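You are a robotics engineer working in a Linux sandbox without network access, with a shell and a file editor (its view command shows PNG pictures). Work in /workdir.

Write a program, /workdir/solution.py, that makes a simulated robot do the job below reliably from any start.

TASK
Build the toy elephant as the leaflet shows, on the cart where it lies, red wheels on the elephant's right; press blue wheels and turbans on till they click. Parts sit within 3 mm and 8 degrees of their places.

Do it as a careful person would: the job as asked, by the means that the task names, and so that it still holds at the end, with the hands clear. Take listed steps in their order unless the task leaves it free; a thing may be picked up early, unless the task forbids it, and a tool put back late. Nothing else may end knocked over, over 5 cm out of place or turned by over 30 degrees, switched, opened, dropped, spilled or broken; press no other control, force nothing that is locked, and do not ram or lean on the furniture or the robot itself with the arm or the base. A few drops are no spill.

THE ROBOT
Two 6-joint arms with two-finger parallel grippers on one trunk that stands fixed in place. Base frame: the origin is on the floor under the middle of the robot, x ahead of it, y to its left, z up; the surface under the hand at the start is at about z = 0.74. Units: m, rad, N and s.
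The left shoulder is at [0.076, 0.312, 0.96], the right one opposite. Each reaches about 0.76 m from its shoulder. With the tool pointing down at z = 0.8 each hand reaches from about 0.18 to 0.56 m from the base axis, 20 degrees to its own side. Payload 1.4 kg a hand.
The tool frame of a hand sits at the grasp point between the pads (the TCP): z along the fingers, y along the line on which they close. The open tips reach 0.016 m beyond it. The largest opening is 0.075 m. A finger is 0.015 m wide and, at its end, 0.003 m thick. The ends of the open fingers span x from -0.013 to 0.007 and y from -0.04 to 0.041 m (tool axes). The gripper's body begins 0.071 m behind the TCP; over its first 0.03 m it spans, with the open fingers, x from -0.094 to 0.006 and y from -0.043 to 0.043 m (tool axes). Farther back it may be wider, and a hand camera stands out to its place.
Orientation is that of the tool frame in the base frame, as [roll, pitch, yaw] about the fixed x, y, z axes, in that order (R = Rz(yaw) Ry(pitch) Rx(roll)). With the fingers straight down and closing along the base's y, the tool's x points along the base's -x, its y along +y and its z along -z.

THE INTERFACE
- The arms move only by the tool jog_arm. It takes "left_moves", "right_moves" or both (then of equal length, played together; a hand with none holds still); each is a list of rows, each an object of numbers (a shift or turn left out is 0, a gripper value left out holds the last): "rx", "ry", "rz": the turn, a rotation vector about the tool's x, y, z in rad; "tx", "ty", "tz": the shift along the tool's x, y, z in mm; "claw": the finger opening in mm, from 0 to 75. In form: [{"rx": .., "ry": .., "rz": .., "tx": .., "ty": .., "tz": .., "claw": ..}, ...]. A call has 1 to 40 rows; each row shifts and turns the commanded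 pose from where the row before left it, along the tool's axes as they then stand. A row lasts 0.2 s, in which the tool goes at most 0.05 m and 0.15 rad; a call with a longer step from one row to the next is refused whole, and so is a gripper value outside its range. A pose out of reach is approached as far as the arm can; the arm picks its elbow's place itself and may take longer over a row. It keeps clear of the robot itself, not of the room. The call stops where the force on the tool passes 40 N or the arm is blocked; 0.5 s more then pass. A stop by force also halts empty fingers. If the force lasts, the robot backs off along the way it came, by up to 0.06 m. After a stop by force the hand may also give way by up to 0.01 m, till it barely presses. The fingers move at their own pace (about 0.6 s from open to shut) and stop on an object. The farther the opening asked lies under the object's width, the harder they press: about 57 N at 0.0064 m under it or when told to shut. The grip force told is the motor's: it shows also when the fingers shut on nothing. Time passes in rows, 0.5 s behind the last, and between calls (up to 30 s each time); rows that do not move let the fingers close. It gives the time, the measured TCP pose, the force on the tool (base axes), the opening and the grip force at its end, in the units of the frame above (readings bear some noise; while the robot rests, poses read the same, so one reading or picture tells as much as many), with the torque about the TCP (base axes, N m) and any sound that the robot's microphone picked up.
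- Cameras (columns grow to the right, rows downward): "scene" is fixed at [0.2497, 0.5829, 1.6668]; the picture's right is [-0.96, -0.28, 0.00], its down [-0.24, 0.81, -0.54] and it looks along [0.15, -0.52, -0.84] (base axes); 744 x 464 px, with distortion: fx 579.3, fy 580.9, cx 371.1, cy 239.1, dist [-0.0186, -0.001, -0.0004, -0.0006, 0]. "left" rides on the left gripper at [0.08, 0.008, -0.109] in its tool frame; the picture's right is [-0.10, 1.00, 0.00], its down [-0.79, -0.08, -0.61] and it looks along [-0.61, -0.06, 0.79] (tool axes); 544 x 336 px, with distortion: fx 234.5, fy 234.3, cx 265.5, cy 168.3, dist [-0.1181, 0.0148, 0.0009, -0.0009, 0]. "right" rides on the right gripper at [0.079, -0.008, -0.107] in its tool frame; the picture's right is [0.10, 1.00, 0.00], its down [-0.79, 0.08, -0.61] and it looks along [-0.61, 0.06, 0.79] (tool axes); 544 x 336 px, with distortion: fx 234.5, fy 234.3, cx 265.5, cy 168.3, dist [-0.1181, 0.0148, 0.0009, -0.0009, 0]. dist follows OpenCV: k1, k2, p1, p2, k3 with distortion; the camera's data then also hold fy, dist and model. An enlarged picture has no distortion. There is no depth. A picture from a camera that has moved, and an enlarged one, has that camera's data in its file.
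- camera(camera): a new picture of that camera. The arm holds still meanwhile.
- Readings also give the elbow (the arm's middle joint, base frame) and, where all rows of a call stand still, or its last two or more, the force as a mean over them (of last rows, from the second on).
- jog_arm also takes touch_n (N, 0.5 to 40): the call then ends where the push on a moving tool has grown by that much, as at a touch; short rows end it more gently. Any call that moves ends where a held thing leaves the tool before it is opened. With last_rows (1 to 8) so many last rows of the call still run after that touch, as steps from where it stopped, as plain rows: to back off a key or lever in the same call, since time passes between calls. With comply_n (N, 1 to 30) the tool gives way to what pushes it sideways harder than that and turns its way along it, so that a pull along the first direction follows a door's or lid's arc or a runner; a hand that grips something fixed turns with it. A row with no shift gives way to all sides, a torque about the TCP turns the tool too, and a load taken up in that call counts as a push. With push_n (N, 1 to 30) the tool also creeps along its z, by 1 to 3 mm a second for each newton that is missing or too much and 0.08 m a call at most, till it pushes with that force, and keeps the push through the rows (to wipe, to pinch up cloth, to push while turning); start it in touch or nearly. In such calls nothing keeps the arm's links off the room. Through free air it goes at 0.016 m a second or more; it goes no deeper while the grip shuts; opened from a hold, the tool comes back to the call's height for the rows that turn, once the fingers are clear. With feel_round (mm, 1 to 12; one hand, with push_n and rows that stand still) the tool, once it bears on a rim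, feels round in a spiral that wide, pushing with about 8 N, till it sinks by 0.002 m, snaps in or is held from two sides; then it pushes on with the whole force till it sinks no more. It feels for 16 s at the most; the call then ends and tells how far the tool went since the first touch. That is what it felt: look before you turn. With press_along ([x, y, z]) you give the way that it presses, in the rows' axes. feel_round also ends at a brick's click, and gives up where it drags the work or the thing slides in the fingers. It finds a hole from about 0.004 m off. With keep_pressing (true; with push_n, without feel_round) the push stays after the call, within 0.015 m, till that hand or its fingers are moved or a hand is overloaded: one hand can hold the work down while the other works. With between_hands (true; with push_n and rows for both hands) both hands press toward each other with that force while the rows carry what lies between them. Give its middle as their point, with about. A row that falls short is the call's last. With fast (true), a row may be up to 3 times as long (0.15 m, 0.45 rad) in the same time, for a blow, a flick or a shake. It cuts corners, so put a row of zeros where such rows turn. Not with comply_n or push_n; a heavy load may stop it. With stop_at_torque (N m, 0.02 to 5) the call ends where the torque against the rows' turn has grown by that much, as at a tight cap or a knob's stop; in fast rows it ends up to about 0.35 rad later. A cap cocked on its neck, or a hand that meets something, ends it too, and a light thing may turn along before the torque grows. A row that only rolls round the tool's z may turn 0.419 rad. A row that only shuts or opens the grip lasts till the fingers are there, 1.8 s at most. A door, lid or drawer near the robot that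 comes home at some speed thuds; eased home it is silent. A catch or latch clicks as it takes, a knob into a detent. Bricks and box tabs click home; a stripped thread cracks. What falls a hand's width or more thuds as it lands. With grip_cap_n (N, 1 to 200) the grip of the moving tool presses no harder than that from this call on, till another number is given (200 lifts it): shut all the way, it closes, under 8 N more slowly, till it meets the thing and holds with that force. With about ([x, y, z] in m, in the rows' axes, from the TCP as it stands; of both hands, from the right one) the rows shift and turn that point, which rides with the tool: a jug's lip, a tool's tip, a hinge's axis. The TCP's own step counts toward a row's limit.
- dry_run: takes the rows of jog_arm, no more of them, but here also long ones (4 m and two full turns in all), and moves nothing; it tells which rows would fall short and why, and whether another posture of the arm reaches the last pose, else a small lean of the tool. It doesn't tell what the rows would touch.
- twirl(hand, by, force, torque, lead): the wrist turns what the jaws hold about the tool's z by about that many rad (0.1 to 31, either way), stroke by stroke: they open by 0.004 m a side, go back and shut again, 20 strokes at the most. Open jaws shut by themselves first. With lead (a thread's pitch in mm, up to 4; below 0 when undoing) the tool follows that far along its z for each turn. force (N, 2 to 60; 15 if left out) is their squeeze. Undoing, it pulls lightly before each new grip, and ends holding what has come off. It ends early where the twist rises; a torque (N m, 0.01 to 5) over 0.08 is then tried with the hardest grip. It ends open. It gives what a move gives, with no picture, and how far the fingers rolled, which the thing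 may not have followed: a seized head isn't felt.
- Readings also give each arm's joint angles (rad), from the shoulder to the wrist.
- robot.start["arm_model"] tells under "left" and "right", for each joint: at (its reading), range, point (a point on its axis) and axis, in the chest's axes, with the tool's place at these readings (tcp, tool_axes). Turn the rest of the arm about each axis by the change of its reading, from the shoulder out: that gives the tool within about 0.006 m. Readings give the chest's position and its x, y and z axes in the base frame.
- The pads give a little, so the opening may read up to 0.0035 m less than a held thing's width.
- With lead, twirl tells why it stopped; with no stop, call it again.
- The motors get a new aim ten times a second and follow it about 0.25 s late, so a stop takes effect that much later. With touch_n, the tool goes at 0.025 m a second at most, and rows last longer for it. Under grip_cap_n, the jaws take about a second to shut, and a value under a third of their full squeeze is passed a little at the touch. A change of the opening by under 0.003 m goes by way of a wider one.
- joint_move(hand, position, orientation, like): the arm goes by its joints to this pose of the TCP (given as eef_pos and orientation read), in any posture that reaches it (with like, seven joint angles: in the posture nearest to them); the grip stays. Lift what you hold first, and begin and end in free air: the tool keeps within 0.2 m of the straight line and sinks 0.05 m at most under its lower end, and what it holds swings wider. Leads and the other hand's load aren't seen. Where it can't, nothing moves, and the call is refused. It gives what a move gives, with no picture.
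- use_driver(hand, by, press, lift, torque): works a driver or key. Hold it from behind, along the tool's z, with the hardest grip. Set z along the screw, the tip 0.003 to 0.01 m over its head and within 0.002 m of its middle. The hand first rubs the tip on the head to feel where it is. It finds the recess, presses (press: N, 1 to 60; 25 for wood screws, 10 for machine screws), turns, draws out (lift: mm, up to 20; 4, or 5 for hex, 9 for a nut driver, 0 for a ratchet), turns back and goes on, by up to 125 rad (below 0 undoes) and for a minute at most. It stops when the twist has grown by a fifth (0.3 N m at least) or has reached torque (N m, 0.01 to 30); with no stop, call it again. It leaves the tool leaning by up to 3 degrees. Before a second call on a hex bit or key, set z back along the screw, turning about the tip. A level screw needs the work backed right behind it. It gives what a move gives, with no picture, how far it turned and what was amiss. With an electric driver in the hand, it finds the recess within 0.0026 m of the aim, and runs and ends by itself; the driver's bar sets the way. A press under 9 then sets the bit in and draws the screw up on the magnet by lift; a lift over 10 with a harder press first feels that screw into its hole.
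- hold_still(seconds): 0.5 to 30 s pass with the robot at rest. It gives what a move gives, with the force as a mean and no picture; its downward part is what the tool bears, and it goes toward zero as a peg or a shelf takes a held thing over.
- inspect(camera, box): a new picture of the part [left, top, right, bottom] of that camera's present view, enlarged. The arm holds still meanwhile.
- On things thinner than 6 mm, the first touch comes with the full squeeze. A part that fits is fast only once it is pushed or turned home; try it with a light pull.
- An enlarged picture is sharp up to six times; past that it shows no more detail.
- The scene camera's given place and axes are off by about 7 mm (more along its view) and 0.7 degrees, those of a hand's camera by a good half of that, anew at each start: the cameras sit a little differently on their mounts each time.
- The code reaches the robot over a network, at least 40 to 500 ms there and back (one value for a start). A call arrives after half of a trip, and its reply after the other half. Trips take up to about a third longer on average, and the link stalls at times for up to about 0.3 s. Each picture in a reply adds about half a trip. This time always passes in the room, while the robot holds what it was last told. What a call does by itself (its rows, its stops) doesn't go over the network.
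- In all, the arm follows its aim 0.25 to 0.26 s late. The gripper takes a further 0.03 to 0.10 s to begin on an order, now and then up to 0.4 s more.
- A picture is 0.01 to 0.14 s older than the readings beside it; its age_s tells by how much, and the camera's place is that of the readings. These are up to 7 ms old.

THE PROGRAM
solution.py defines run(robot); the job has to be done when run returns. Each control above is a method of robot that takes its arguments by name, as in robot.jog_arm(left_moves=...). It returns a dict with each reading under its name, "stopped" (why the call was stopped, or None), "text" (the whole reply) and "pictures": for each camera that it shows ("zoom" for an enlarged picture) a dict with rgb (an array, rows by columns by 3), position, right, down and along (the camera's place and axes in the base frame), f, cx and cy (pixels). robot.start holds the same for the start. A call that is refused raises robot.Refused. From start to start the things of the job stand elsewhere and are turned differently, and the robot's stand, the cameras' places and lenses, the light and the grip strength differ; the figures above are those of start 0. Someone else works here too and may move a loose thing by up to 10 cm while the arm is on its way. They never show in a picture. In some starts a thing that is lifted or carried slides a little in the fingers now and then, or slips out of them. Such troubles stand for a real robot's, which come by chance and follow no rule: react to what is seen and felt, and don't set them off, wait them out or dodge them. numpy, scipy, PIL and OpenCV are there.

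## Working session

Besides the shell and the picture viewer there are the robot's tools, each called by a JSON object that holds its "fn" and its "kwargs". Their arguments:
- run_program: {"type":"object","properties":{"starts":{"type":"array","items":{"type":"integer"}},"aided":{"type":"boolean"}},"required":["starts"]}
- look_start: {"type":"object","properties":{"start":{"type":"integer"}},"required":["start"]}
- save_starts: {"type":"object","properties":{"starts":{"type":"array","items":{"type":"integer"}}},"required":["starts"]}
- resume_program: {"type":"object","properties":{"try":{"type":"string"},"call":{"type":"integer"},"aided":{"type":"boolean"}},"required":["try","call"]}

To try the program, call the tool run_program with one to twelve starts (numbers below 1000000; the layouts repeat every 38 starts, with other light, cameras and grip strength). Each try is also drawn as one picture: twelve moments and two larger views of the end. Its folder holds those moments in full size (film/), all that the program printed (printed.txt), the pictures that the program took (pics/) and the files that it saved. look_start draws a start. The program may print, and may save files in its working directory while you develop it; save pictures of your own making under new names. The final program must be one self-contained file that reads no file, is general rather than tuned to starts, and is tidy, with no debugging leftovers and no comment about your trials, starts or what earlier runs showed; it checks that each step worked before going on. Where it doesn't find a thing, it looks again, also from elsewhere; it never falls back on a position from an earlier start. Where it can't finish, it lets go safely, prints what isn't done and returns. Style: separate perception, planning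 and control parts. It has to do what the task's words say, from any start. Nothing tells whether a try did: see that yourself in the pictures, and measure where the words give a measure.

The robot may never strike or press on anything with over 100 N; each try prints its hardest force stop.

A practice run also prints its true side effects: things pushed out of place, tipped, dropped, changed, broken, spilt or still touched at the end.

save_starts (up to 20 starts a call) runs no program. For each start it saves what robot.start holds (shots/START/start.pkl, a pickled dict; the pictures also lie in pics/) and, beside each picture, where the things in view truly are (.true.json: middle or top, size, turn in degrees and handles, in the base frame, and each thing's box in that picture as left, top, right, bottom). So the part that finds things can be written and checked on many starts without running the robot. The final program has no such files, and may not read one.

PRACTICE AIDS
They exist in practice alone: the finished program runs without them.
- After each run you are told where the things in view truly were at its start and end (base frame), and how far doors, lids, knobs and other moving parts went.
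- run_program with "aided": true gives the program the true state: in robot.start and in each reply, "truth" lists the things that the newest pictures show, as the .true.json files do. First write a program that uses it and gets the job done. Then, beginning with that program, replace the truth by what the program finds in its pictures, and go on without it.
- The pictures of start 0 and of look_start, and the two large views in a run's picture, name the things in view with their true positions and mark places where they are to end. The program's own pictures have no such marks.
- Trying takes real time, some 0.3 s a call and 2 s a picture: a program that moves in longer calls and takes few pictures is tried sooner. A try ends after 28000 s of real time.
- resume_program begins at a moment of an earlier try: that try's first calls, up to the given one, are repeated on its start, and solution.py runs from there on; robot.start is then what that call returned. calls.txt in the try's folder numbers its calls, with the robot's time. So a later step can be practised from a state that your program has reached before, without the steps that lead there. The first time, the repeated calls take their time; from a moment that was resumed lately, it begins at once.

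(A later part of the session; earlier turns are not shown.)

```bash
cd /workdir && cat src/g_plan.py
```

```text
# ======================================================================
# Planning: clearance, grips, regrasps, viewpoints and paths
# ======================================================================

JOINT_MARGIN, WIDE, TIGHT = 0.05, 150, 10
ESCAPES = [Z, *(rz(angle) @ unit(X + rise * Z) for angle in np.arange(0, 360, 45) * DEG for rise in (1, 0))]
REGRASP_COST, CLEARING_COST, BLINDNESS_COST, ROLLING_COST = 3.0, 5.0, 1.5, 8.0
PAD_POINTS = ((0, 7, 0), (0, 10.5, 0.25), (0, 13, 0.75), (-6, 7, 0.3))


def body_points(body):
    return np.vstack([apply(T, hull.samples) for shape, T in body for hull in shape])


def body_gaps(body, points, reach):
    """Each point's distance from a body of hulls, or `reach` if it is farther."""
    gaps = np.full(len(points), float(reach))
    hulls = [(hull, T) for shape, T in body for hull in shape]
    centres = np.array([T[:3, :3] @ hull.centre + T[:3, 3] for hull, T in hulls])
    limits = (np.array([hull.radius for hull, _ in hulls]) + reach) ** 2 - dot(centres, centres)
    for (hull, T), near in zip(hulls, dot(points, points) - 2 * centres @ points.T < limits[:, None]):
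        i = np.flatnonzero(near)
        if len(i):
            gaps[i] = np.minimum(gaps[i], hull.distance((points[i] - T[:3, 3]) @ T[:3, :3]) - hull.padding)
    return gaps


class Clutter:
    """What a hand has to keep clear of. Loose parts count apart, since they could be moved away.

    `helping` is the stance that the other hand will have meanwhile, if any, and `filled` the sites that will be.
    """

    def __init__(self, world, without=(), helping=None, filled=()):
        without = [kin for part in without for kin in world.family(part)]
        things = [thing for thing in world.things() if thing not in without]
        clouds = [apply(thing.pose, thing.points) for thing in things]
        things, clouds = [*things, *filled], clouds + [apply(world.goal(site), site.kind.points) for site in filled]
        self.things, self.points = things, np.vstack(clouds)
        self.owners = np.repeat(np.arange(len(things)), [len(cloud) for cloud in clouds])
        self.loose = np.array([world.lies_loose(thing) for thing in things])[self.owners]
        self.to_bench, self.to_leaflet = inv(world.bench.pose), inv(world.leaflet.pose)
        self.busy = helping and helping.hand
        self.rival = helping and body_points(helping.hand.body(helping.tool, helping.opening))
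        cells, self.cell_of = np.unique(np.round(self.points / 20) @ [1, 1e3, 1e6], return_index=True, return_inverse=True)[1:]
        self.cells = 20 * np.round(self.points[cells] / 20)

    def room(self, body, reach):
        """The body's distance from the table, the leaflet, the neighbours' things and the robot itself."""
        points = body_points(body)
        local = apply(self.to_bench, points)
        zones = [zone.distance(local).min() for zone in NEIGHBOURS]
        zones.append(LEAFLET_STAND.distance(apply(self.to_leaflet, points)).min() - LEAFLET_STAND.padding)
        if self.busy:
            zones.append(body_gaps(body, self.rival, reach + 25).min() - 25)
        paddings = np.concatenate([np.full(len(hull.samples), hull.padding) for shape, _ in body for hull in shape])
        outer = np.concatenate([np.full(len(hull.samples), shape is not LINKS[0]) for shape, _ in body for hull in shape])
        both = np.vstack([points[outer], apply(body.misread, points[outer])])
        zones += [zone.distance(both[both[:, 0] < 220]).min(initial=reach) for zone in TRUNK]
        return min(reach, (local[:, 2] - paddings).min(), *zones)

    def near(self, body, reach):
        """Indices and distances of the points that may lie within reach of the body."""
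        i = np.flatnonzero((body_gaps(body, self.cells, reach + 18) < reach + 18)[self.cell_of])
        return i, body_gaps(body, self.points[i], reach)

    def gap(self, body, reach):
        return self.near(body, reach)[1].min(initial=self.room(body, reach))

    def judge(self, body):
        """The cost of the body's nearness to things, and the loose parts that are in its way."""
        i, gaps = self.near(body, 6)
        blocking = np.unique(self.owners[i[self.loose[i] & (gaps < 2.5)]])
        least = gaps[~np.isin(self.owners[i], blocking)].min(initial=self.room(body, 6))
        return np.inf if least < 0.8 else 2 * (1 - least / 6) ** 2, {self.things[k] for k in blocking}


class Grip:
    """The tool's pose in a part's frame, with the width that the fingers close on."""

    def __init__(self, T, width, cost=0.0):
        self.T, self.width, self.cost = T, width, cost


@cache
def grips(kind):
    """All ways to hold a kind of part, short of those that follow from its symmetry."""
    found = []
    for point, closing, width, cost in kind.pinches:
        on_axis = kind.round and not np.any(point[:2])
        angles = np.arange(0, 360, 5 if kind is WHEEL else 10) * DEG
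        for flip, angle, (x, z, weakness) in product((1,) if on_axis else (1, -1), angles, PAD_POINTS):
            T = pose(point, pointing(flip * closing) @ rz(angle) @ rx(np.pi / 2)) @ pose((-x, 0, -z))
            body = [(shape, T @ pose(side * (width / 2 + 1) * Y)) for side, shape in FINGERS.items()]
            if body_gaps([*body, (PALM, T)], kind.points, 2).min() > 0.5:
                found.append(Grip(T, width, cost + weakness))
    return found


def strain(hand, tools):
    """The cost of holding the tool at each of these poses: near a joint's limit, with the arm stretched, or leaning."""
    q = hand.joints(tools)
    margin, stretch = hand.kinematics.margin(q), np.clip(65 * DEG - q[..., 2], 0, None)
    lean = np.arccos(np.clip(-tools[..., 2, 2], -1, 1))
    cost = 1.5 * np.clip(1 - margin / 0.3, 0, 1) ** 2 + 9 * stretch ** 2 + 0.8 * lean ** 2 + tools[..., 2, 1] ** 2
    return np.where(margin < JOINT_MARGIN, np.inf, cost)


class Stance:
    """A hand at a part's place. `lead_in` leads from there to where the hand waits with the part, and
    `lead_out` to where it waits without it; the fingers are `opening` apart on the way.
    The hand is `askew` if its fingers have to turn the part as they close."""

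    def __init__(self, cost, hand=None, grip=None, tool=None, opening=0, lead_in=None, lead_out=None, blockers=()):
        self.cost, self.hand, self.grip, self.tool, self.opening = cost, hand, grip, tool, opening
        self.lead_in, self.lead_out, self.blockers, self.askew = lead_in, lead_out, blockers, False

    def tools(self):
        return [self.tool, shifted(self.tool, self.lead_in), shifted(self.tool, self.lead_out)]


class Place:
    """A pose at which a part may be taken or left; a site of the toy if `site` is given."""

    def __init__(self, kind, T, clutter, site=None, toll=0.0):
        self.kind, self.clutter, self.site, self.toll, self.stances = kind, clutter, site, toll, {}
        self.T = T if site is None else T @ pose(-site.short * site.way)
        self.lead_in = 25 * Z if site is None else (site.short - site.depth - 12) * T[:3, :3] @ site.way
        self.variants, self.extras = self.T @ kind.symmetries, np.zeros(len(kind.symmetries))

    def let_yield(self):
        """Also allows the poses into which closing fingers would turn a flat part that lies here."""
        if not self.kind.round:
            racked = self.kind is EARS and self.T[2, 2] > 0.9
            axis, pivot, step = (self.T[:3, 0], 40 * Z, 6) if racked else (Z, self.kind.centre, 11)
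            counts = np.arange(-3, 4)
            self.extras = np.repeat(1.5 * np.abs(counts), len(self.variants))
            self.variants = np.vstack([turn(n * step * DEG * axis, apply(self.T, pivot)) @ self.variants for n in counts])
        return self

    def options(self, hand, held):
        """For each of these grips' poses and each variant of the part's pose: the tool's pose and its least cost."""
        tools = self.variants @ held[:, None]
        costs = np.full(tools.shape[:2], np.inf)
        heights = self.clutter.to_bench[2] @ tools
        above = (heights[..., :3] @ HAND_EXTREMES.T).min(-1) + heights[..., 3] > 0.8
        if hand is not self.clutter.busy:
            costs[above] = np.maximum(strain(hand, tools[above]), strain(hand, shifted(tools[above], self.lead_in)))
        return tools, costs + self.extras + self.toll

    def stance(self, hand, grip):
        if (hand, grip) in self.stances:
            return self.stances[hand, grip]
        (tools,), (costs,) = self.options(hand, grip.T[None])
        best, fruitless = Stance(np.inf), 0
        for i in np.argsort(costs):
            if costs[i] + 0.15 * (1 + fruitless) >= best.cost:
                break
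            stance = self.examine(hand, grip, tools[i], costs[i], best.cost)
            stance.askew = self.extras[i] > 0
            best, fruitless = (stance, 0) if stance.cost < best.cost else (best, fruitless + 1)
        self.stances[hand, grip] = best
        return best

    def hardship(self, hands):
        """The cost of the easiest stance here, if no loose part were in the way."""
        ways, least = grips(self.kind), np.inf
        held = np.array([grip.T for grip in ways])
        holds = [(cost, hand, grip) for hand in hands for cost, grip in zip(self.options(hand, held)[1].min(1), ways)]
        for cost, hand, grip in sorted(holds, key=lambda hold: hold[0]):
            if cost + 0.3 >= least:
                break
            stance = self.stance(hand, grip)
            least = min(least, stance.cost - CLEARING_COST * len(stance.blockers))
        return least

    def examine(self, hand, grip, tool, least, most=np.inf):
        """The best stance with the tool at this pose, if it can cost less than `most`."""
        best = Stance(np.inf)
        shut = [self.clutter.judge(hand.body(tool, grip.width - 1))]
        if shut[0][0] + least >= most:
            return best
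        shut += [self.clutter.judge(hand.body(shifted(tool, share * self.lead_in), grip.width - 1)) for share in (0.4, 1)]
        least += BLINDNESS_COST * (self.clutter.gap(Body([(SIGHT, tool)]), 1) <= 0)
        for spare, narrowness in ((18, 0), (32, 0.1), (10, 0.2), (5, 0.4)):
            opening, cost = min(grip.width + spare, 75), least + narrowness * (1 if self.site else 3)
            if cost >= min(most, best.cost):
                break
            nearness, blockers = self.clutter.judge(hand.body(tool, opening))
            if cost + nearness + CLEARING_COST * len(blockers) >= min(most, best.cost):
                continue
            upward = unit(Z - tool[:3, 1] * tool[2, 1] - 0.01 * tool[:3, 2])
            for way in (upward, -tool[:3, 2]):
                lead_out = self.way_out(hand, tool, opening, way)
                if lead_out is None:
                    continue
                passed = shut + [self.clutter.judge(hand.body(shifted(tool, share * lead_out), opening)) for share in (0.4, 1)]
                crowd = blockers.union(*(others for _, others in passed))
                total = cost + max(nearness, *(c for c, _ in passed)) + CLEARING_COST * len(crowd)
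                if total < best.cost:
                    best = Stance(total, hand, grip, tool, opening, self.lead_in, lead_out, crowd)
                if total < cost + nearness + 0.3:
                    break
        return best

    def intruders(self):
        """The loose parts that lie in the way of the part itself as it goes in."""
        poses = [shifted(self.T, share * self.lead_in) for share in evenly(-0.2, 1, 15 / norm(self.lead_in))]
        poses += [shifted(poses[-1], height * Z) for height in (20, 40)]
        return set().union(*(self.clutter.judge(Body([(self.kind.hulls, T)]))[1] for T in poses))

    def way_out(self, hand, tool, opening, way):
        """The shift along this way that takes the open hand clear of the part, or None."""
        own = apply(self.T, self.kind.points)
        length = np.clip(((own - apply(tool, 16 * Z)) @ way).max() + 14, 25, 60)
        for _ in range(3):
            if hand.margin(shifted(tool, length * way)) > 0.02:
                clear = all(body_gaps(hand.body(shifted(tool, d * way), opening)[:3], own, 2).min() > 1
                            for d in evenly(0, length, 12))
                return length * way if clear else None
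            length -= 4
        return None


class Transfer:
    """The next carry of a part: how to take it, and how and where to leave it."""

    def __init__(self, part, cost, take, leave, place):
        self.part, self.cost, self.take, self.leave, self.place = part, cost, take, leave, place
        self.blockers = [*take.blockers, *leave.blockers]


class Route:
    """A hand's way to a goal: the straight shift `leaving`, a `path` of joint angles with the fingers `opening` apart,
    and the straight shift `arriving`."""

    def __init__(self, leaving, path, opening, arriving):
        self.leaving, self.path, self.opening, self.arriving = leaving, path, opening, arriving


class Passage:
    """A way through free air between two poses. It keeps `room` from everything, and less only near its ends."""

    def __init__(self, hand, opening, clutter, poses, room):
        self.hand, self.opening, self.clutter, self.room = hand, opening, clutter, room
        self.sweep, self.ends = hand.kinematics.sweep, [hand.joints(T) for T in poses]
        self.end_rooms = [self.clearance(q) - 1 for q in self.ends]

    def clearance(self, q):
        return self.clutter.gap(self.hand.body(self.hand.tool_at(q), self.opening, laden=True), 35)

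    def needed(self, q):
        return min(self.room, *(room + self.room * max(self.sweep(q, end) - 20, 0) / 80
                                for end, room in zip(self.ends, self.end_rooms)))

    def passable(self, a, b):
        share, length = 0.0, self.sweep(a, b) + 1e-6
        while share < 1:
            q = a + share * (b - a)
            room = self.clearance(q)
            if room < self.needed(q):
                return False
            share += max(0.8 * room, 5) / length
        return True

    def corners(self, retreat):
        """The joint angles to pass between the ends, or None if there is no way, not even by the pose `retreat`."""
        hand = self.hand
        if self.passable(*self.ends):
            return []
        detours = [shifted(hand.tool_at(q), shift) for q in np.linspace(*self.ends, 3)
                   for shift in product((0, -90, 50), (0, 90, -90), (25, 60, 110, 170, 240))]
        nodes = hand.kinematics.limited(hand.joints(np.array([retreat, *detours])), JOINT_MARGIN)
        nodes = self.ends + [q for q in nodes if self.clearance(q) >= self.needed(q)]
        lengths, checked = np.array([[self.sweep(a, b) + 10 if i < j else 0 for j, b in enumerate(nodes)]
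                                     for i, a in enumerate(nodes)]), set()
        while True:
            onward, route = dijkstra(lengths, directed=False, indices=1, return_predecessors=True)[1], [0]
            if onward[0] < 0:
                return None
            while route[-1] != 1:
< truncated lines 284-311 >
...from the part: near it, near either arm, and where both reach."""
        bench, kind, places = self.world.bench.pose, part.kind, []
        grid = np.array(list(product(*(np.arange(low, high, 14) for low, high in SPARE_AREA.T), [0])), float)
        spots = apply(bench, grid)
        away = [np.abs(np.linalg.norm(spots[:, :2] - hand.kinematics.base[:2], axis=1) - 340)
                for hand in self.world.hands.values()]
        near = np.linalg.norm((spots - part.centre)[:, :2], axis=1)
        aims = np.array([*away, np.max(away, 0), np.max(away, 0) + 0.5 * near, np.min(away, 0) + near])
        aims += 3 * np.clip(270 - spots[:, 0], 0, None)
        for rest, period in rests:
            points = apply(rest, kind.points)
            height, footprint = points[:, 2].max(), 8 * np.unique(np.round(points[:, :2] / 8), axis=0)
            free, toll = self.free_room(clutter, height), ROLLING_COST * (kind.round and abs(rest[2, 2]) < 0.1)
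            for yaw in np.arange(0, period - 0.01, 30 * DEG):
                room = lookup(free, (grid[:, None, :2] + footprint @ rz(yaw)[:2, :2].T - SPARE_AREA[0]) / 4).min(1)
                cramped = np.where((room > 14) & (near >= least), np.clip(35 + 0.4 * height - room, 0, None), np.inf)
                chosen = np.unique(np.argmin(aims + 5 * cramped, 1))
                places += [Place(kind, pose(spots[i], rz(yaw)) @ rest, clutter, toll=toll)
                           for i in chosen if np.isfinite(cramped[i])]
        return places

    def next_carry(self, site, backing, shun=()):
        """The next carry toward filling a site: of a part that belongs there, or of one that has to go first."""
        world, kind, goal = self.world, site.kind, self.world.goal(site)
        spare = [part for part in world.parts if part.kind is kind and part.known and part.site is None]
        awry = [part for part in spare if norm(part.centre - apply(goal, kind.centre)) < kind.radius]
        blockers = [*Place(kind, goal, Clutter(world, awry), site).intruders(), *(backing.blockers if backing else ())]
        clearing = self.first_of([self.clearing(part) for part in blockers or self.endangered(site)])
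        if clearing or blockers:
            return clearing
        return self.first_of([self.transfer(part, site, shun, backing if site.clicks else None) for part in awry or spare])

    def first_of(self, options):
        """The cheapest of these carries, or one that clears the way for it; or None."""
        for _ in range(4):
            best = min(filter(None, options), key=lambda transfer: transfer.cost, default=None)
            if best is None or not best.blockers:
                return best
            options = [self.clearing(part) for part in best.blockers]
        return None

    def endangered(self, site):
        """The loose parts that would be much harder to take once a site is filled."""
        world, middle = self.world, apply(self.world.goal(site), site.kind.centre)

        def hardship(part, *filled):
            return Place(part.kind, part.pose, Clutter(world, [part], filled=filled)).hardship(world.hands.values())

        near = [part for part in filter(world.lies_loose, world.things())
                if part.kind is not site.kind and norm((part.centre - middle)[:2]) < site.kind.radius + 110]
        return [part for part in near if (later := hardship(part, site)) > 1.2 and later > hardship(part) + 0.5]

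    def amend(self, transfer):
        """The stance at a carry's end for the part as it sits in the hand, or None."""
        part, planned, place = transfer.part, transfer.leave, transfer.place
        hand, grip = planned.hand, Grip(inv(part.T), planned.grip.width)
        tool = part.kind.nearest(place.T, planned.tool @ part.T) @ grip.T
        if apart(tool, planned.tool) < 2.5:
            return Stance(planned.cost, hand, grip, tool, planned.opening, planned.lead_in, planned.lead_out)
        stance = place.stance(hand, grip)
        return stance if stance.hand and not stance.blockers else None

    def refuge(self, hand, width):
        """A carry that sets the part in a hand down somewhere free, or None."""
        world, part = self.world, hand.held
        clutter, grip = Clutter(world, [part]), Grip(inv(part.T), width)
        usual, *others = part.kind.rests
        choices = (self.racks(part, clutter), self.spare_places(part, clutter, [usual]), self.spare_places(part, clutter, others))
        rated = [(place.options(hand, grip.T[None])[1].min() + rank, place)
                 for rank, places in enumerate(choices) for place in places if not place.toll]
        for cost, place in sorted(rated, key=lambda item: item[0])[:40]:
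            stance = place.stance(hand, grip)
            if stance.cost < cost + 2.5:
                return Transfer(part, stance.cost, stance, stance, place)
        return None

    def racks(self, part, clutter):
        return [Place(part.kind, self.world.bench.pose @ T, clutter) for T in self.world.free_racks(part.kind)]

    def transfer(self, part, site, shun=(), helping=None):
        """The first carry of the cheapest way to bring a part to a site, or None."""
        world, kind, clutter = self.world, part.kind, Clutter(self.world, [part])
        ends = [Place(kind, part.pose, clutter).let_yield(), Place(kind, world.goal(site), Clutter(world, [part], helping), site)]
        if apart(kind.nearest(world.goal(site), part.pose), part.pose) < site.depth + 5:
            ends[0].lead_in = ends[1].lead_in
        racks, best = self.racks(part, clutter), self.cheapest(part, ends, shun)
        for rests, bearable in ((kind.rests[:1], 1.5 + REGRASP_COST), (kind.rests, 30)):
            if best is None or best.cost - CLEARING_COST * len(best.blockers) > bearable:
                best = self.cheapest(part, ends + racks + self.spare_places(part, clutter, rests), shun) or best
        return best

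    def clearing(self, part):
        """A carry that takes a part out of the way, or None."""
        clutter = Clutter(self.world, [part])
        spares = self.spare_places(part, clutter, [part.kind.rest_like(part.pose)], 60)
        here = Place(part.kind, part.pose, clutter).let_yield()
        return self.cheapest(part, [here, *spares], (), len(spares)) if spares else None

    def cheapest(self, part, places, shun, goals=1):
        """A lazy shortest path of carries from the first place to one of the next `goals` places."""
        hands, ways = list(self.world.hands.values()), grips(part.kind)
        holds = list(product(hands, ways))
        held = np.array([grip.T for grip in ways])
        costs = np.array([np.concatenate([place.options(hand, held)[1].min(1) for hand in hands]) for place in places])
        tolls = np.array([REGRASP_COST + grip.cost + sum(
            hand is stance.hand and apart(grip.T, stance.grip.T) < 12 for stance in shun)
            for hand, grip in holds])
        best, slack = None, 0.2
        for _ in range(400):
            chain, total = self.shortest(costs, tolls, goals)
            if chain is None or (best and best.cost + REGRASP_COST < total + slack):
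                break
            stances = [places[place].stance(*holds[hold]) for place, hold in chain]
            for stance, link in zip(stances, chain):
                total, costs[link] = total + stance.cost - costs[link], stance.cost
            if total - REGRASP_COST < (best.cost if best else np.inf):
                best = Transfer(part, total - REGRASP_COST, stances[0], stances[1], places[chain[1][0]])
            slack += 0.02 if best else 0
        return best

    @staticmethod
    def shortest(costs, tolls, goals):
        """The (place, hold) pairs along the cheapest chain of up to four carries, and its cost."""
        reached, chains = np.r_[0, np.full(len(costs) - 1, np.inf)], {0: []}
        fresh = np.array([0])
        for _ in range(4):
            taking = reached[fresh, None] + costs[fresh]
            leaving = taking.min(0) + tolls + costs
            sources, holds, totals = fresh[taking.argmin(0)], leaving.argmin(1), leaving.min(1)
            fresh = np.flatnonzero(totals < reached)
            chains.update({i: chains[sources[holds[i]]] + [(sources[holds[i]], holds[i]), (i, holds[i])] for i in fresh})
            reached = np.minimum(reached, totals)
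            if not len(fresh) or reached[1:1 + goals].min() < reached[fresh].min() + REGRASP_COST:
                break
        goal = 1 + int(reached[1:1 + goals].argmin())
        return chains.get(goal), reached[goal]

    def backing(self, site):
        """A stance with the left hand's shut fingertips on the middle of the red wheel of an axle that is home."""
        hand, T, best = self.world.hands["left"], self.world.goal(site), Stance(np.inf)
        clutter = Clutter(self.world, [self.world.part_at(site)])
        fingers = np.vstack([hull.corners for shape in FINGERS.values() for hull in shape[:1]])
        touches = []
        for slant, roll in product(np.array([32, 40, 48]) * DEG, np.arange(0, 360, 15) * DEG):
            R = ry(np.pi / 2 - slant) @ rz(roll)
            corners = fingers @ R.T
            if fingers[corners[:, 2].argmax(), 2] > 13:
                touches.append(pose(-6.5 * Z - corners[corners[:, 2] > corners[:, 2].max() - 0.3].mean(0), R))
        tools = ((T @ AXLE.symmetries) @ np.array(touches)[:, None]).reshape(-1, 4, 4)
        costs = strain(hand, tools) + 3 * np.abs(tools[:, :3, 0] @ T[:3, 2])
        lead = -(site.short + 12) * T[:3, 2]
        for i in np.argsort(costs)[:150]:
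            if costs[i] < best.cost:
                verdicts = [clutter.judge(hand.body(shifted(tools[i], shift), 0)) for shift in (0 * lead, lead)]
                blockers = verdicts[0][1] | verdicts[1][1]
                cost = costs[i] + verdicts[0][0] + verdicts[1][0] + CLEARING_COST * len(blockers)
                if cost < best.cost:
                    best = Stance(cost, hand, Grip(inv(T) @ tools[i], 0), tools[i], 0, lead, lead, blockers)
        return best if best.hand else None

    def viewpoint(self, hand, point, elevation, distance, across=None, skip=0, bulk=18):
        """A tool pose from which the hand's camera sees a point, if possible at right angles to `across`.

        It keeps clear of the other hand's work, and passes over the `skip` best directions.
        What lies within `bulk` of the point doesn't count as hiding it.
        """
        world, other, tools, costs = self.world, self.world.other(hand), [], []
        screens = [(frame.shape, frame.pose) for frame in (*world.things(), *world.screens, other, *other.fingers, *other.links)]
        for azimuth, raised in product(np.arange(0, 360, 20) * DEG, (0, 15, -15)):
            out = rz(azimuth) @ ry(-(elevation + raised) * DEG) @ X
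            if Stage(None, pose(point + distance * out), screens).depths(-out[None])[0] < distance - bulk:
                continue
            cost = abs(raised) / 30 + (0 if across is None else 3 * (out @ across) ** 2)
            for farther, roll, nod in product((0, 60, 140), np.arange(0, 360, 45) * DEG, (-21, -8, 6)):
                tools.append(pose(point + (distance + farther) * out, tool_axes(-out, Z + 0.01 * X) @ rz(roll) @ rx(nod * DEG)))
                costs.append(cost + farther / 150 + abs(nod + (21 if bulk < WIDE else 8)) / 80)
        tools = np.reshape(tools, (-1, 4, 4)) @ inv(hand.camera.T)
        costs = np.array(costs) + 0.3 * strain(hand, tools)
        clutter, passed = Clutter(world, [hand.held]), []
        rival = np.vstack([body_points(other.body(T, other.opening, laden=True))
                           for T in (other.pose, *(other.engaged.tools() if other.engaged else ()))])
        for i in np.argsort(costs)[:np.isfinite(costs).sum()][:600]:
            sight, body = unit(point - apply(tools[i], hand.camera.T[:3, 3])), hand.body(tools[i], hand.opening)
            if any(sight @ earlier > 0.85 for earlier in passed):
                continue
            if clutter.gap(body, 25) >= 25 and body_gaps(body, rival, 55).min() >= 55:
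                if len(passed) == skip:
                    return tools[i]
                passed.append(sight)
        return None

    def route(self, hand, goal, opening):
        """A route from where a hand is, clear of everything, to a tool pose and an opening; or None."""
        other = self.world.other(hand)
        clutter = Clutter(self.world, [hand.held], Stance(0, other, None, other.pose, other.opening))
        leaving, waiting = self.escape(hand, hand.pose, hand.opening, clutter), self.escape(hand, goal, opening, clutter)
        ends = shifted(hand.pose, leaving), shifted(goal, waiting)
        passages = [Passage(hand, width, clutter, ends, room) for room in (20, 9, 5) for width in {opening, hand.opening}]
        for passage in sorted(passages, key=lambda passage: -min(4, *passage.end_rooms)):
            corners = passage.corners(self.rest_pose(hand)) if passage.end_rooms[1] > -1 else None
            if corners is not None:
                return Route(leaving, [*corners, hand.exact_joints(ends[1])], passage.opening, -waiting)
        return None

    @staticmethod
    def escape(hand, T, opening, clutter):
        """The straight shift that best gains room from a tight pose, without losing any on the way."""
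        def room(shift):
            return clutter.gap(hand.body(shifted(T, shift), opening, laden=True), 2 * TIGHT)

        first, margin = room(0 * Z), min(hand.margin(T) - 0.005, JOINT_MARGIN)
        best, best_shift = first, 0 * Z
        for way in (-T[:3, 2], *ESCAPES) if first < TIGHT else ():
            most, toll = first, 0
            for shift in np.outer(np.arange(6, 140, 6), way):
                here = room(shift)
                most, toll = max(most, here), toll + 0.6 + 0.1 * max(TIGHT - here, 0)
                if here < most - 1 or hand.margin(shifted(T, shift)) < margin or 4 * TIGHT - toll <= best:
                    break
                merit = here + 2 * TIGHT * (here > TIGHT) - toll
                if merit > best:
                    best, best_shift = merit, shift
        return best_shift

    def room_below(self, hand):
        clutter = Clutter(self.world, [hand.held])
        return next(drop for drop in range(0, 1000, 3)
                    if clutter.gap(hand.body(shifted(hand.pose, -drop * Z), hand.opening, laden=True), 4) < 3)

    def nears_other(self, hand, tools, opening, least):
        other = self.world.other(hand)
        rival = body_points(other.body(other.pose, other.opening, laden=True))
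        return any(body_gaps(hand.body(T, opening, laden=True), rival, least).min() < least for T in tools)

    @staticmethod
    def rest_pose(hand):
        """High and out to the side, clear of the work and of the other arm."""
        outward = rz(SIDE[hand.name] * 55 * DEG) @ X
        return pose(hand.kinematics.base + 270 * outward + 60 * Z, tool_axes(0.3 * outward - Z, -outward))
```

```bash
cd /workdir && sed -n 280,315p src/g_plan.py && cat src/h_control.py src/i_lookout.py
```

```text
            onward, route = dijkstra(lengths, directed=False, indices=1, return_predecessors=True)[1], [0]
            if onward[0] < 0:
                return None
            while route[-1] != 1:
                route.append(onward[route[-1]])
            for i, j in pairwise(route):
                if (i, j) not in checked and not self.passable(nodes[i], nodes[j]):
                    lengths[i, j] = lengths[j, i] = 0
                    break
                checked.add((i, j))
            else:
                return [nodes[i] for i in route[1:-1]]


class Planner:
    def __init__(self, world):
        self.world = world

    def free_room(self, clutter, height):
        """A map of the spare area in cells of 4 mm: the distance from all things and from the lanes to the axles."""
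        x, y = np.meshgrid(*(np.arange(low, high + 1, 4) for low, high in SPARE_AREA.T))
        free = np.pad(np.ones(np.subtract(x.shape, 2), np.uint8), 1)
        cells = np.round((apply(clutter.to_bench, clutter.points)[:, :2] - SPARE_AREA[0]) / 4).astype(int)
        free[tuple(np.clip(cells[:, ::-1], 0, np.subtract(x.shape, 1)).T)] = 0
        floor = apply(clutter.to_leaflet @ self.world.bench.pose, np.c_[x.ravel(), y.ravel(), np.ones(x.size)])
        free[LEAFLET_STAND.distance(floor).reshape(x.shape) < 15] = 0
        if not all(self.world.part_at(site) for site in SITES if site.kind is WHEEL):
            free[(np.abs(x) < 135) & (np.abs(y - 20) < 120 + height)] = 0
        return 4 * cv2.distanceTransform(free, cv2.DIST_L2, 5)

    def spare_places(self, part, clutter, rests, least=0):
        """Free places on the table, `least` or more from the part: near it, near either arm, and where both reach."""
        bench, kind, places = self.world.bench.pose, part.kind, []
        grid = np.array(list(product(*(np.arange(low, high, 14) for low, high in SPARE_AREA.T), [0])), float)
        spots = apply(bench, grid)
        away = [np.abs(np.linalg.norm(spots[:, :2] - hand.kinematics.base[:2], axis=1) - 340)


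# ======================================================================
# Control: the soft arms, moved by the belief
# ======================================================================

class Setback(Exception):
    """A step went wrong, and may be tried again."""


class Arm:
    """Turns joint targets into rows. Rows only shift the motors' aim, so that aim is tracked here.

    The aim leads the joints by their friction and by what they give under a load, and the tool by a learnt offset.
    """

    STIFFNESS = np.array([80, 80, 80, 10, 10, 10]) * 1e3
    FRICTION, LOAD_FRICTION = np.array([0.15, 0.11, 0.15, 0.22, 0.26, 0.24]) * DEG, 0.027 * DEG
    REVERSAL, MOST_OFFSET = 0.25 * DEG, np.repeat([25, 4 * DEG], 3)

    def __init__(self, hand, reply):
        self.hand, self.kinematics = hand, hand.kinematics
        self.sense, self.give = np.zeros(6), np.zeros(6)
        self.read(reply)
        self.restart()

    def read(self, reply):
        self.q = self.latest = self.kinematics.inverse(tool_reading(reply, self.hand.name))
        self.urge = np.zeros(6)
        self.hand.read(self.q, self.sense, 1000 * reply[self.hand.name + "_gripper_width"])

    def restart(self):
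        """Takes the aim from where the arm is."""
        self.aim, self.expected = self.kinematics.forward(self.q + self.give), self.q
        self.offset, self.lessons = np.zeros(6), 0

    def learn(self, gain, blocked=(0, 0, 0)):
        """Adds a share of the last move's miss to the offset, except along a direction that may be blocked."""
        self.lessons += 1
        miss = gap(self.kinematics.forward(self.expected), self.kinematics.forward(self.q))
        miss[:3] -= np.multiply(blocked, miss[:3] @ blocked)
        self.offset = np.clip(self.offset + max(gain, 0.8 / self.lessons) * miss, -self.MOST_OFFSET, self.MOST_OFFSET)

    def give_under(self, q, force):
        """How far the joints give when the tool bears the held part and pushes with this force."""
        wrench, part = np.r_[force, 0.0, 0.0, 0.0], self.hand.held
        if part:
            lever = self.kinematics.forward(q)[:3, :3] @ apply(part.T, part.kind.centre)
            wrench += part.kind.weight * np.r_[Z, np.cross(lever, Z)]
        return wrench @ self.kinematics.jacobian(q) / self.STIFFNESS

    def rows(self, targets, force=(0, 0, 0)):
        """Rows through these joint targets, while the tool's push changes evenly to `force`.

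        The robot rounds each row to 0.1 mm and 0.01 degrees.
        """
        targets = self.kinematics.limited(np.array(targets), 0.005)
        gives = np.linspace(self.give, self.give_under(targets[-1], force), len(targets) + 1)
        friction = self.FRICTION + self.LOAD_FRICTION * np.abs(self.kinematics.gravity(targets[-1]))
        rows = []
        for q, self.give in zip(targets, gives[1:]):
            self.sense, self.urge = np.clip([self.sense, self.urge] + (q - self.latest) / self.REVERSAL, -1, 1)
            self.expected = self.latest = q
            aim = self.kinematics.forward(self.kinematics.limited(q + friction * self.urge + self.give, 0.002))
            start, step = self.aim, gap(nudged(aim, self.offset), self.aim)
            count = int(max(norm(step[:3]) / 45, norm(step[3:]) / 0.14)) + 1
            for share in np.arange(1, count + 1) / count:
                local = inv(self.aim) @ nudged(start, share * step)
                shift, spin = local[:3, 3].round(1), (rotvec(local[:3, :3]) / DEG).round(2) * DEG
                self.aim = self.aim @ pose(shift, rot(spin))
                rows.append(dict(zip(("tx", "ty", "tz", "rx", "ry", "rz"), map(float, (*shift, *spin)))))
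        return rows


class Drive:
    """Moves the hands to true poses, and listens for clicks."""

    def __init__(self, robot, world):
        self.robot, self.reply, self.clicks = robot, robot.start, 0
        self.arms = {hand: Arm(hand, robot.start) for hand in world.hands.values()}

    def play(self, moves, **options):
        """Plays {hand: rows} together."""
        length = max(map(len, moves.values()))
        for first in range(0, length, 40):
            rows = {hand.name + "_moves": (rows + [{}] * (length - len(rows)))[first:first + 40]
                    for hand, rows in moves.items()}
            try:
                reply = self.reply = self.robot.jog_arm(**rows, **options)
            except self.robot.Refused as refusal:
                reply = dict(self.reply, heard=None, stopped=f"a move was refused ({refusal})")
            self.clicks += any(sound in str(reply.get("heard")) for sound in ("click", "snap"))
            for arm in self.arms.values():
                arm.read(reply)
            if reply["stopped"] or "out of reach" in reply["text"]:
                self.recover(moves, reply["stopped"])
                raise Setback(reply["stopped"] or "the arm fell short")

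    def recover(self, moving, stopped):
        """Finds the aims again after rows were cut short. A stop ends the push of both arms."""
        for hand, arm in self.arms.items():
            if stopped:
                emptied = hand in moving and "left the tool" in stopped
                arm.give = np.zeros(6) if emptied else arm.give_under(arm.q, 0 * Z)
            if stopped or hand in moving:
                arm.restart()

    def move(self, hand, targets, force=(0, 0, 0)):
        self.play({hand: self.arms[hand].rows(targets, force)})

    def run(self, hand, path):
        """Runs along joint angles through free air, slowly at both ends."""
        arm = self.arms[hand]
        corners = np.array([arm.expected, *path])
        marks = np.cumsum([0] + [arm.kinematics.sweep(a, b) + 1e-6 for a, b in pairwise(corners)])
        stops = [0]
        while stops[-1] < marks[-1]:
            stops.append(stops[-1] + min(6 + 0.5 * stops[-1], 4 + 0.3 * (marks[-1] - stops[-1]), 30 if hand.held else 45))
        self.move(hand, np.column_stack([np.interp(stops[1:], marks, angles) for angles in corners.T]))
        arm.learn(0.15)

    def slide(self, hand, start, end, pace=5):
        """Moves along a straight line, by `pace` in each row."""
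        step = gap(end, start)
        shares = evenly(0, 1, pace / (norm(step[:3]) + 60 * norm(step[3:]) + 1e-6))[1:]
        self.move(hand, [hand.exact_joints(nudged(start, share * step)) for share in shares])

    def settle(self, hand, T, tolerance, point=(0, 0, 7), loose=(0, 0, 0)):
        """Goes to a pose in free air till a point of the tool is within tolerance, or thrice that along `loose`.

        Every move scatters a little, so the tolerance grows from one try to the next.
        """
        arm = self.arms[hand]
        offset = arm.offset
        for attempt in range(10):
            miss = apply(T, point) - apply(hand.pose, point)
            if norm(miss) > (4 + 14 * 0.7 ** attempt if attempt else 80):
                arm.offset = offset
                raise Setback("the hand doesn't get to its pose")
            close = norm(miss - np.multiply(loose, miss @ loose) * 2 / 3) < (1 + 0.2 * attempt) * tolerance
            if close and norm(gap(T, hand.pose)[3:]) < DEG:
                return
            self.slide(hand, hand.pose, T)
            arm.learn(0.3)

    def push(self, pushes, rows=3):
        """Holds each hand at a pose while it pushes with a force: {hand: (pose, force)}."""
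        self.play({hand: self.arms[hand].rows([hand.exact_joints(T)] * rows, force) for hand, (T, force) in pushes.items()})

    def relax(self, *hands):
        """Lets the hands rest where they are, pushing on nothing."""
        rows = 2 + int(max(np.abs(self.arms[hand].give).max() for hand in hands) / 0.03)
        self.push({hand: (hand.pose, (0, 0, 0)) for hand in hands}, rows)

    def grip(self, hand, opening, force=200):
        self.play({hand: [{"claw": float(np.clip(opening, 0, 75))}, {}]}, grip_cap_n=force)


# ======================================================================
# Control: getting about, and looking
# ======================================================================

class Mover:
    """Takes a hand along planned paths, and the other one out of its way."""

    def __init__(self, world, planner, drive):
        self.world, self.planner, self.drive = world, planner, drive

    def go(self, hand, T, opening=None):
        """Goes to a pose and an opening; was there a way?"""
        drive, opening = self.drive, hand.opening if opening is None else opening
        route = self.planner.route(hand, T, opening)
        if route is None:
            return False
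        if route.leaving.any():
            drive.slide(hand, hand.pose, shifted(hand.pose, route.leaving))
        self.open(hand, route.opening)
        drive.run(hand, route.path)
        self.open(hand, opening)
        if route.arriving.any():
            drive.settle(hand, shifted(T, -route.arriving), 2)
            drive.slide(hand, shifted(T, -route.arriving), T)
        return True

    def open(self, hand, opening):
        if abs(opening - hand.opening) > 1:
            self.drive.grip(hand, opening)

    def park(self, hand):
        rest = self.planner.rest_pose(hand)
        return not hand.engaged and (norm(gap(rest, hand.pose)[:3]) < 20 or self.go(hand, rest))

    def make_room(self, hand, tools):
        if self.planner.nears_other(hand, tools, 75, 50):
            self.park(self.world.other(hand))

    def travel(self, hand, T, opening=None):
        if not self.go(hand, T, opening) and not (self.park(self.world.other(hand)) and self.go(hand, T, opening)):
            raise Setback("no clear path")


class Lookout:
    """Chooses and takes the pictures."""

    def __init__(self, world, planner, mover):
        self.world, self.planner, self.mover = world, planner, mover

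    def close_ups(self, part, point=None, radius=None):
        """Enlarged pictures of a part from the cameras that see it, the best view first."""
        world = self.world
        point, radius = part.centre if point is None else point, radius or part.kind.radius + 18
        cameras = [world.scene, *(hand.camera for hand in world.hands.values())]
        shares = {camera: world.in_sight(camera, part) for camera in cameras}
        cameras.sort(key=lambda camera: -shares[camera] / np.sqrt(norm(camera.pose[:3, 3] - point)))
        return [picture for camera in cameras if shares[camera] > 0.2 and (picture := camera.zoom(point, radius))]

    def view(self, hand, point, elevation, distance, **wishes):
        """Takes a hand to where its camera sees a point; did it get there?"""
        T = self.planner.viewpoint(hand, point, elevation, distance, **wishes)
        return T is not None and self.mover.go(hand, T)

    def survey(self):
        """Finds the cart, the errors of the cameras and arms, and the parts."""
        world = self.world
        found = world.find_bench(world.scene.first)
        for hand in world.hands.values():
            self.mover.drive.run(hand, [hand.joints(self.planner.rest_pose(hand))])
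        if not found and not world.find_bench(world.scene.shoot()):
            raise Setback("the cart isn't to be seen")
        world.observe([world.scene.shoot(), world.scene.zoom(world.cart.centre, 110)])
        picture = world.scene.shoot()
        self.spot(picture, usual=True)
        placed = world.align([world.leaflet], picture)
        for hand in world.hands.values():
            for aside, distance in ((60, 400), (180, 330)):
                if self.view(hand, world.cart.centre + SIDE[hand.name] * aside * Y, 65, distance, bulk=WIDE):
                    picture = hand.camera.shoot()
                    world.observe([picture])
                    self.spot(picture, usual=True)
                    placed = placed or world.align([world.leaflet], picture)
            world.align(hand.fingers, hand.camera.zoom(hand.pose[:3, 3], 25 + hand.opening / 3))
            self.mover.park(hand)
        self.search()

    def spot(self, picture, usual):
        """Looks in one picture for all the missing parts; are they all found now?"""
        absent = set()
        for part in self.world.parts:
            if not part.known and part.kind not in absent:
                if not self.world.find(part, picture, part.kind.rests[:1 if usual else None]):
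                    absent.add(part.kind)
        return not absent

    def views(self, part, point=None, radius=None):
        """Yields pictures of a part: from where the cameras are, and then from one place after another."""
        world = self.world
        yield self.close_ups(part, point, radius)
        hands = [hand for hand in world.hands.values() if not (hand.held or hand.engaged)]
        for skip, hand in product(range(2), sorted(hands, key=lambda hand: norm(hand.kinematics.base - part.centre))):
            if world.other(hand) in hands:
                self.mover.park(world.other(hand))
            if self.view(hand, part.centre, 45, 200 + part.kind.radius, skip=skip, bulk=part.kind.radius):
                yield self.close_ups(part, point, radius) + [hand.camera.shoot()]

    def recall(self, part):
        """Looks for a missing part in its rack."""
        for T in self.world.free_racks(part.kind):
            part.put(T, ON_TABLE, self.world.bench)
            part.known = True
            part.known = self.world.follow(part, self.close_ups(part), (SLIGHTLY,))
            if part.known:
                return

    def search(self):
        """Looks for the missing parts from one place after another."""
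        world = self.world
        if all(part.known for part in world.parts):
            return
        for hand in world.hands.values():
            self.mover.park(hand)
        for part in world.parts:
            if not part.known:
                self.recall(part)
        if self.spot(world.scene.shoot(), usual=False):
            return
        for hand in world.hands.values():
            for x, y in product((-110, 130), (60, 260)):
                if self.view(hand, apply(world.bench.pose, (x, SIDE[hand.name] * y, 20)), 70, 330, bulk=WIDE):
                    picture = hand.camera.shoot()
                    world.observe([picture])
                    if self.spot(picture, usual=False):
                        return
            self.mover.park(hand)

    def refresh(self):
        """Makes sure that the loose parts still lie where they did, and finds those that don't."""
        world = self.world
        fit = world.fit([world.scene.shoot()])
        for part in filter(world.lies_loose, world.things()):
            if fit.best_support(part) < SEEN and world.in_sight(world.scene, part) > 0.7:
                part.known = world.follow(part, self.close_ups(part), (ON_TABLE, 25 * ON_TABLE))
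        self.search()
```

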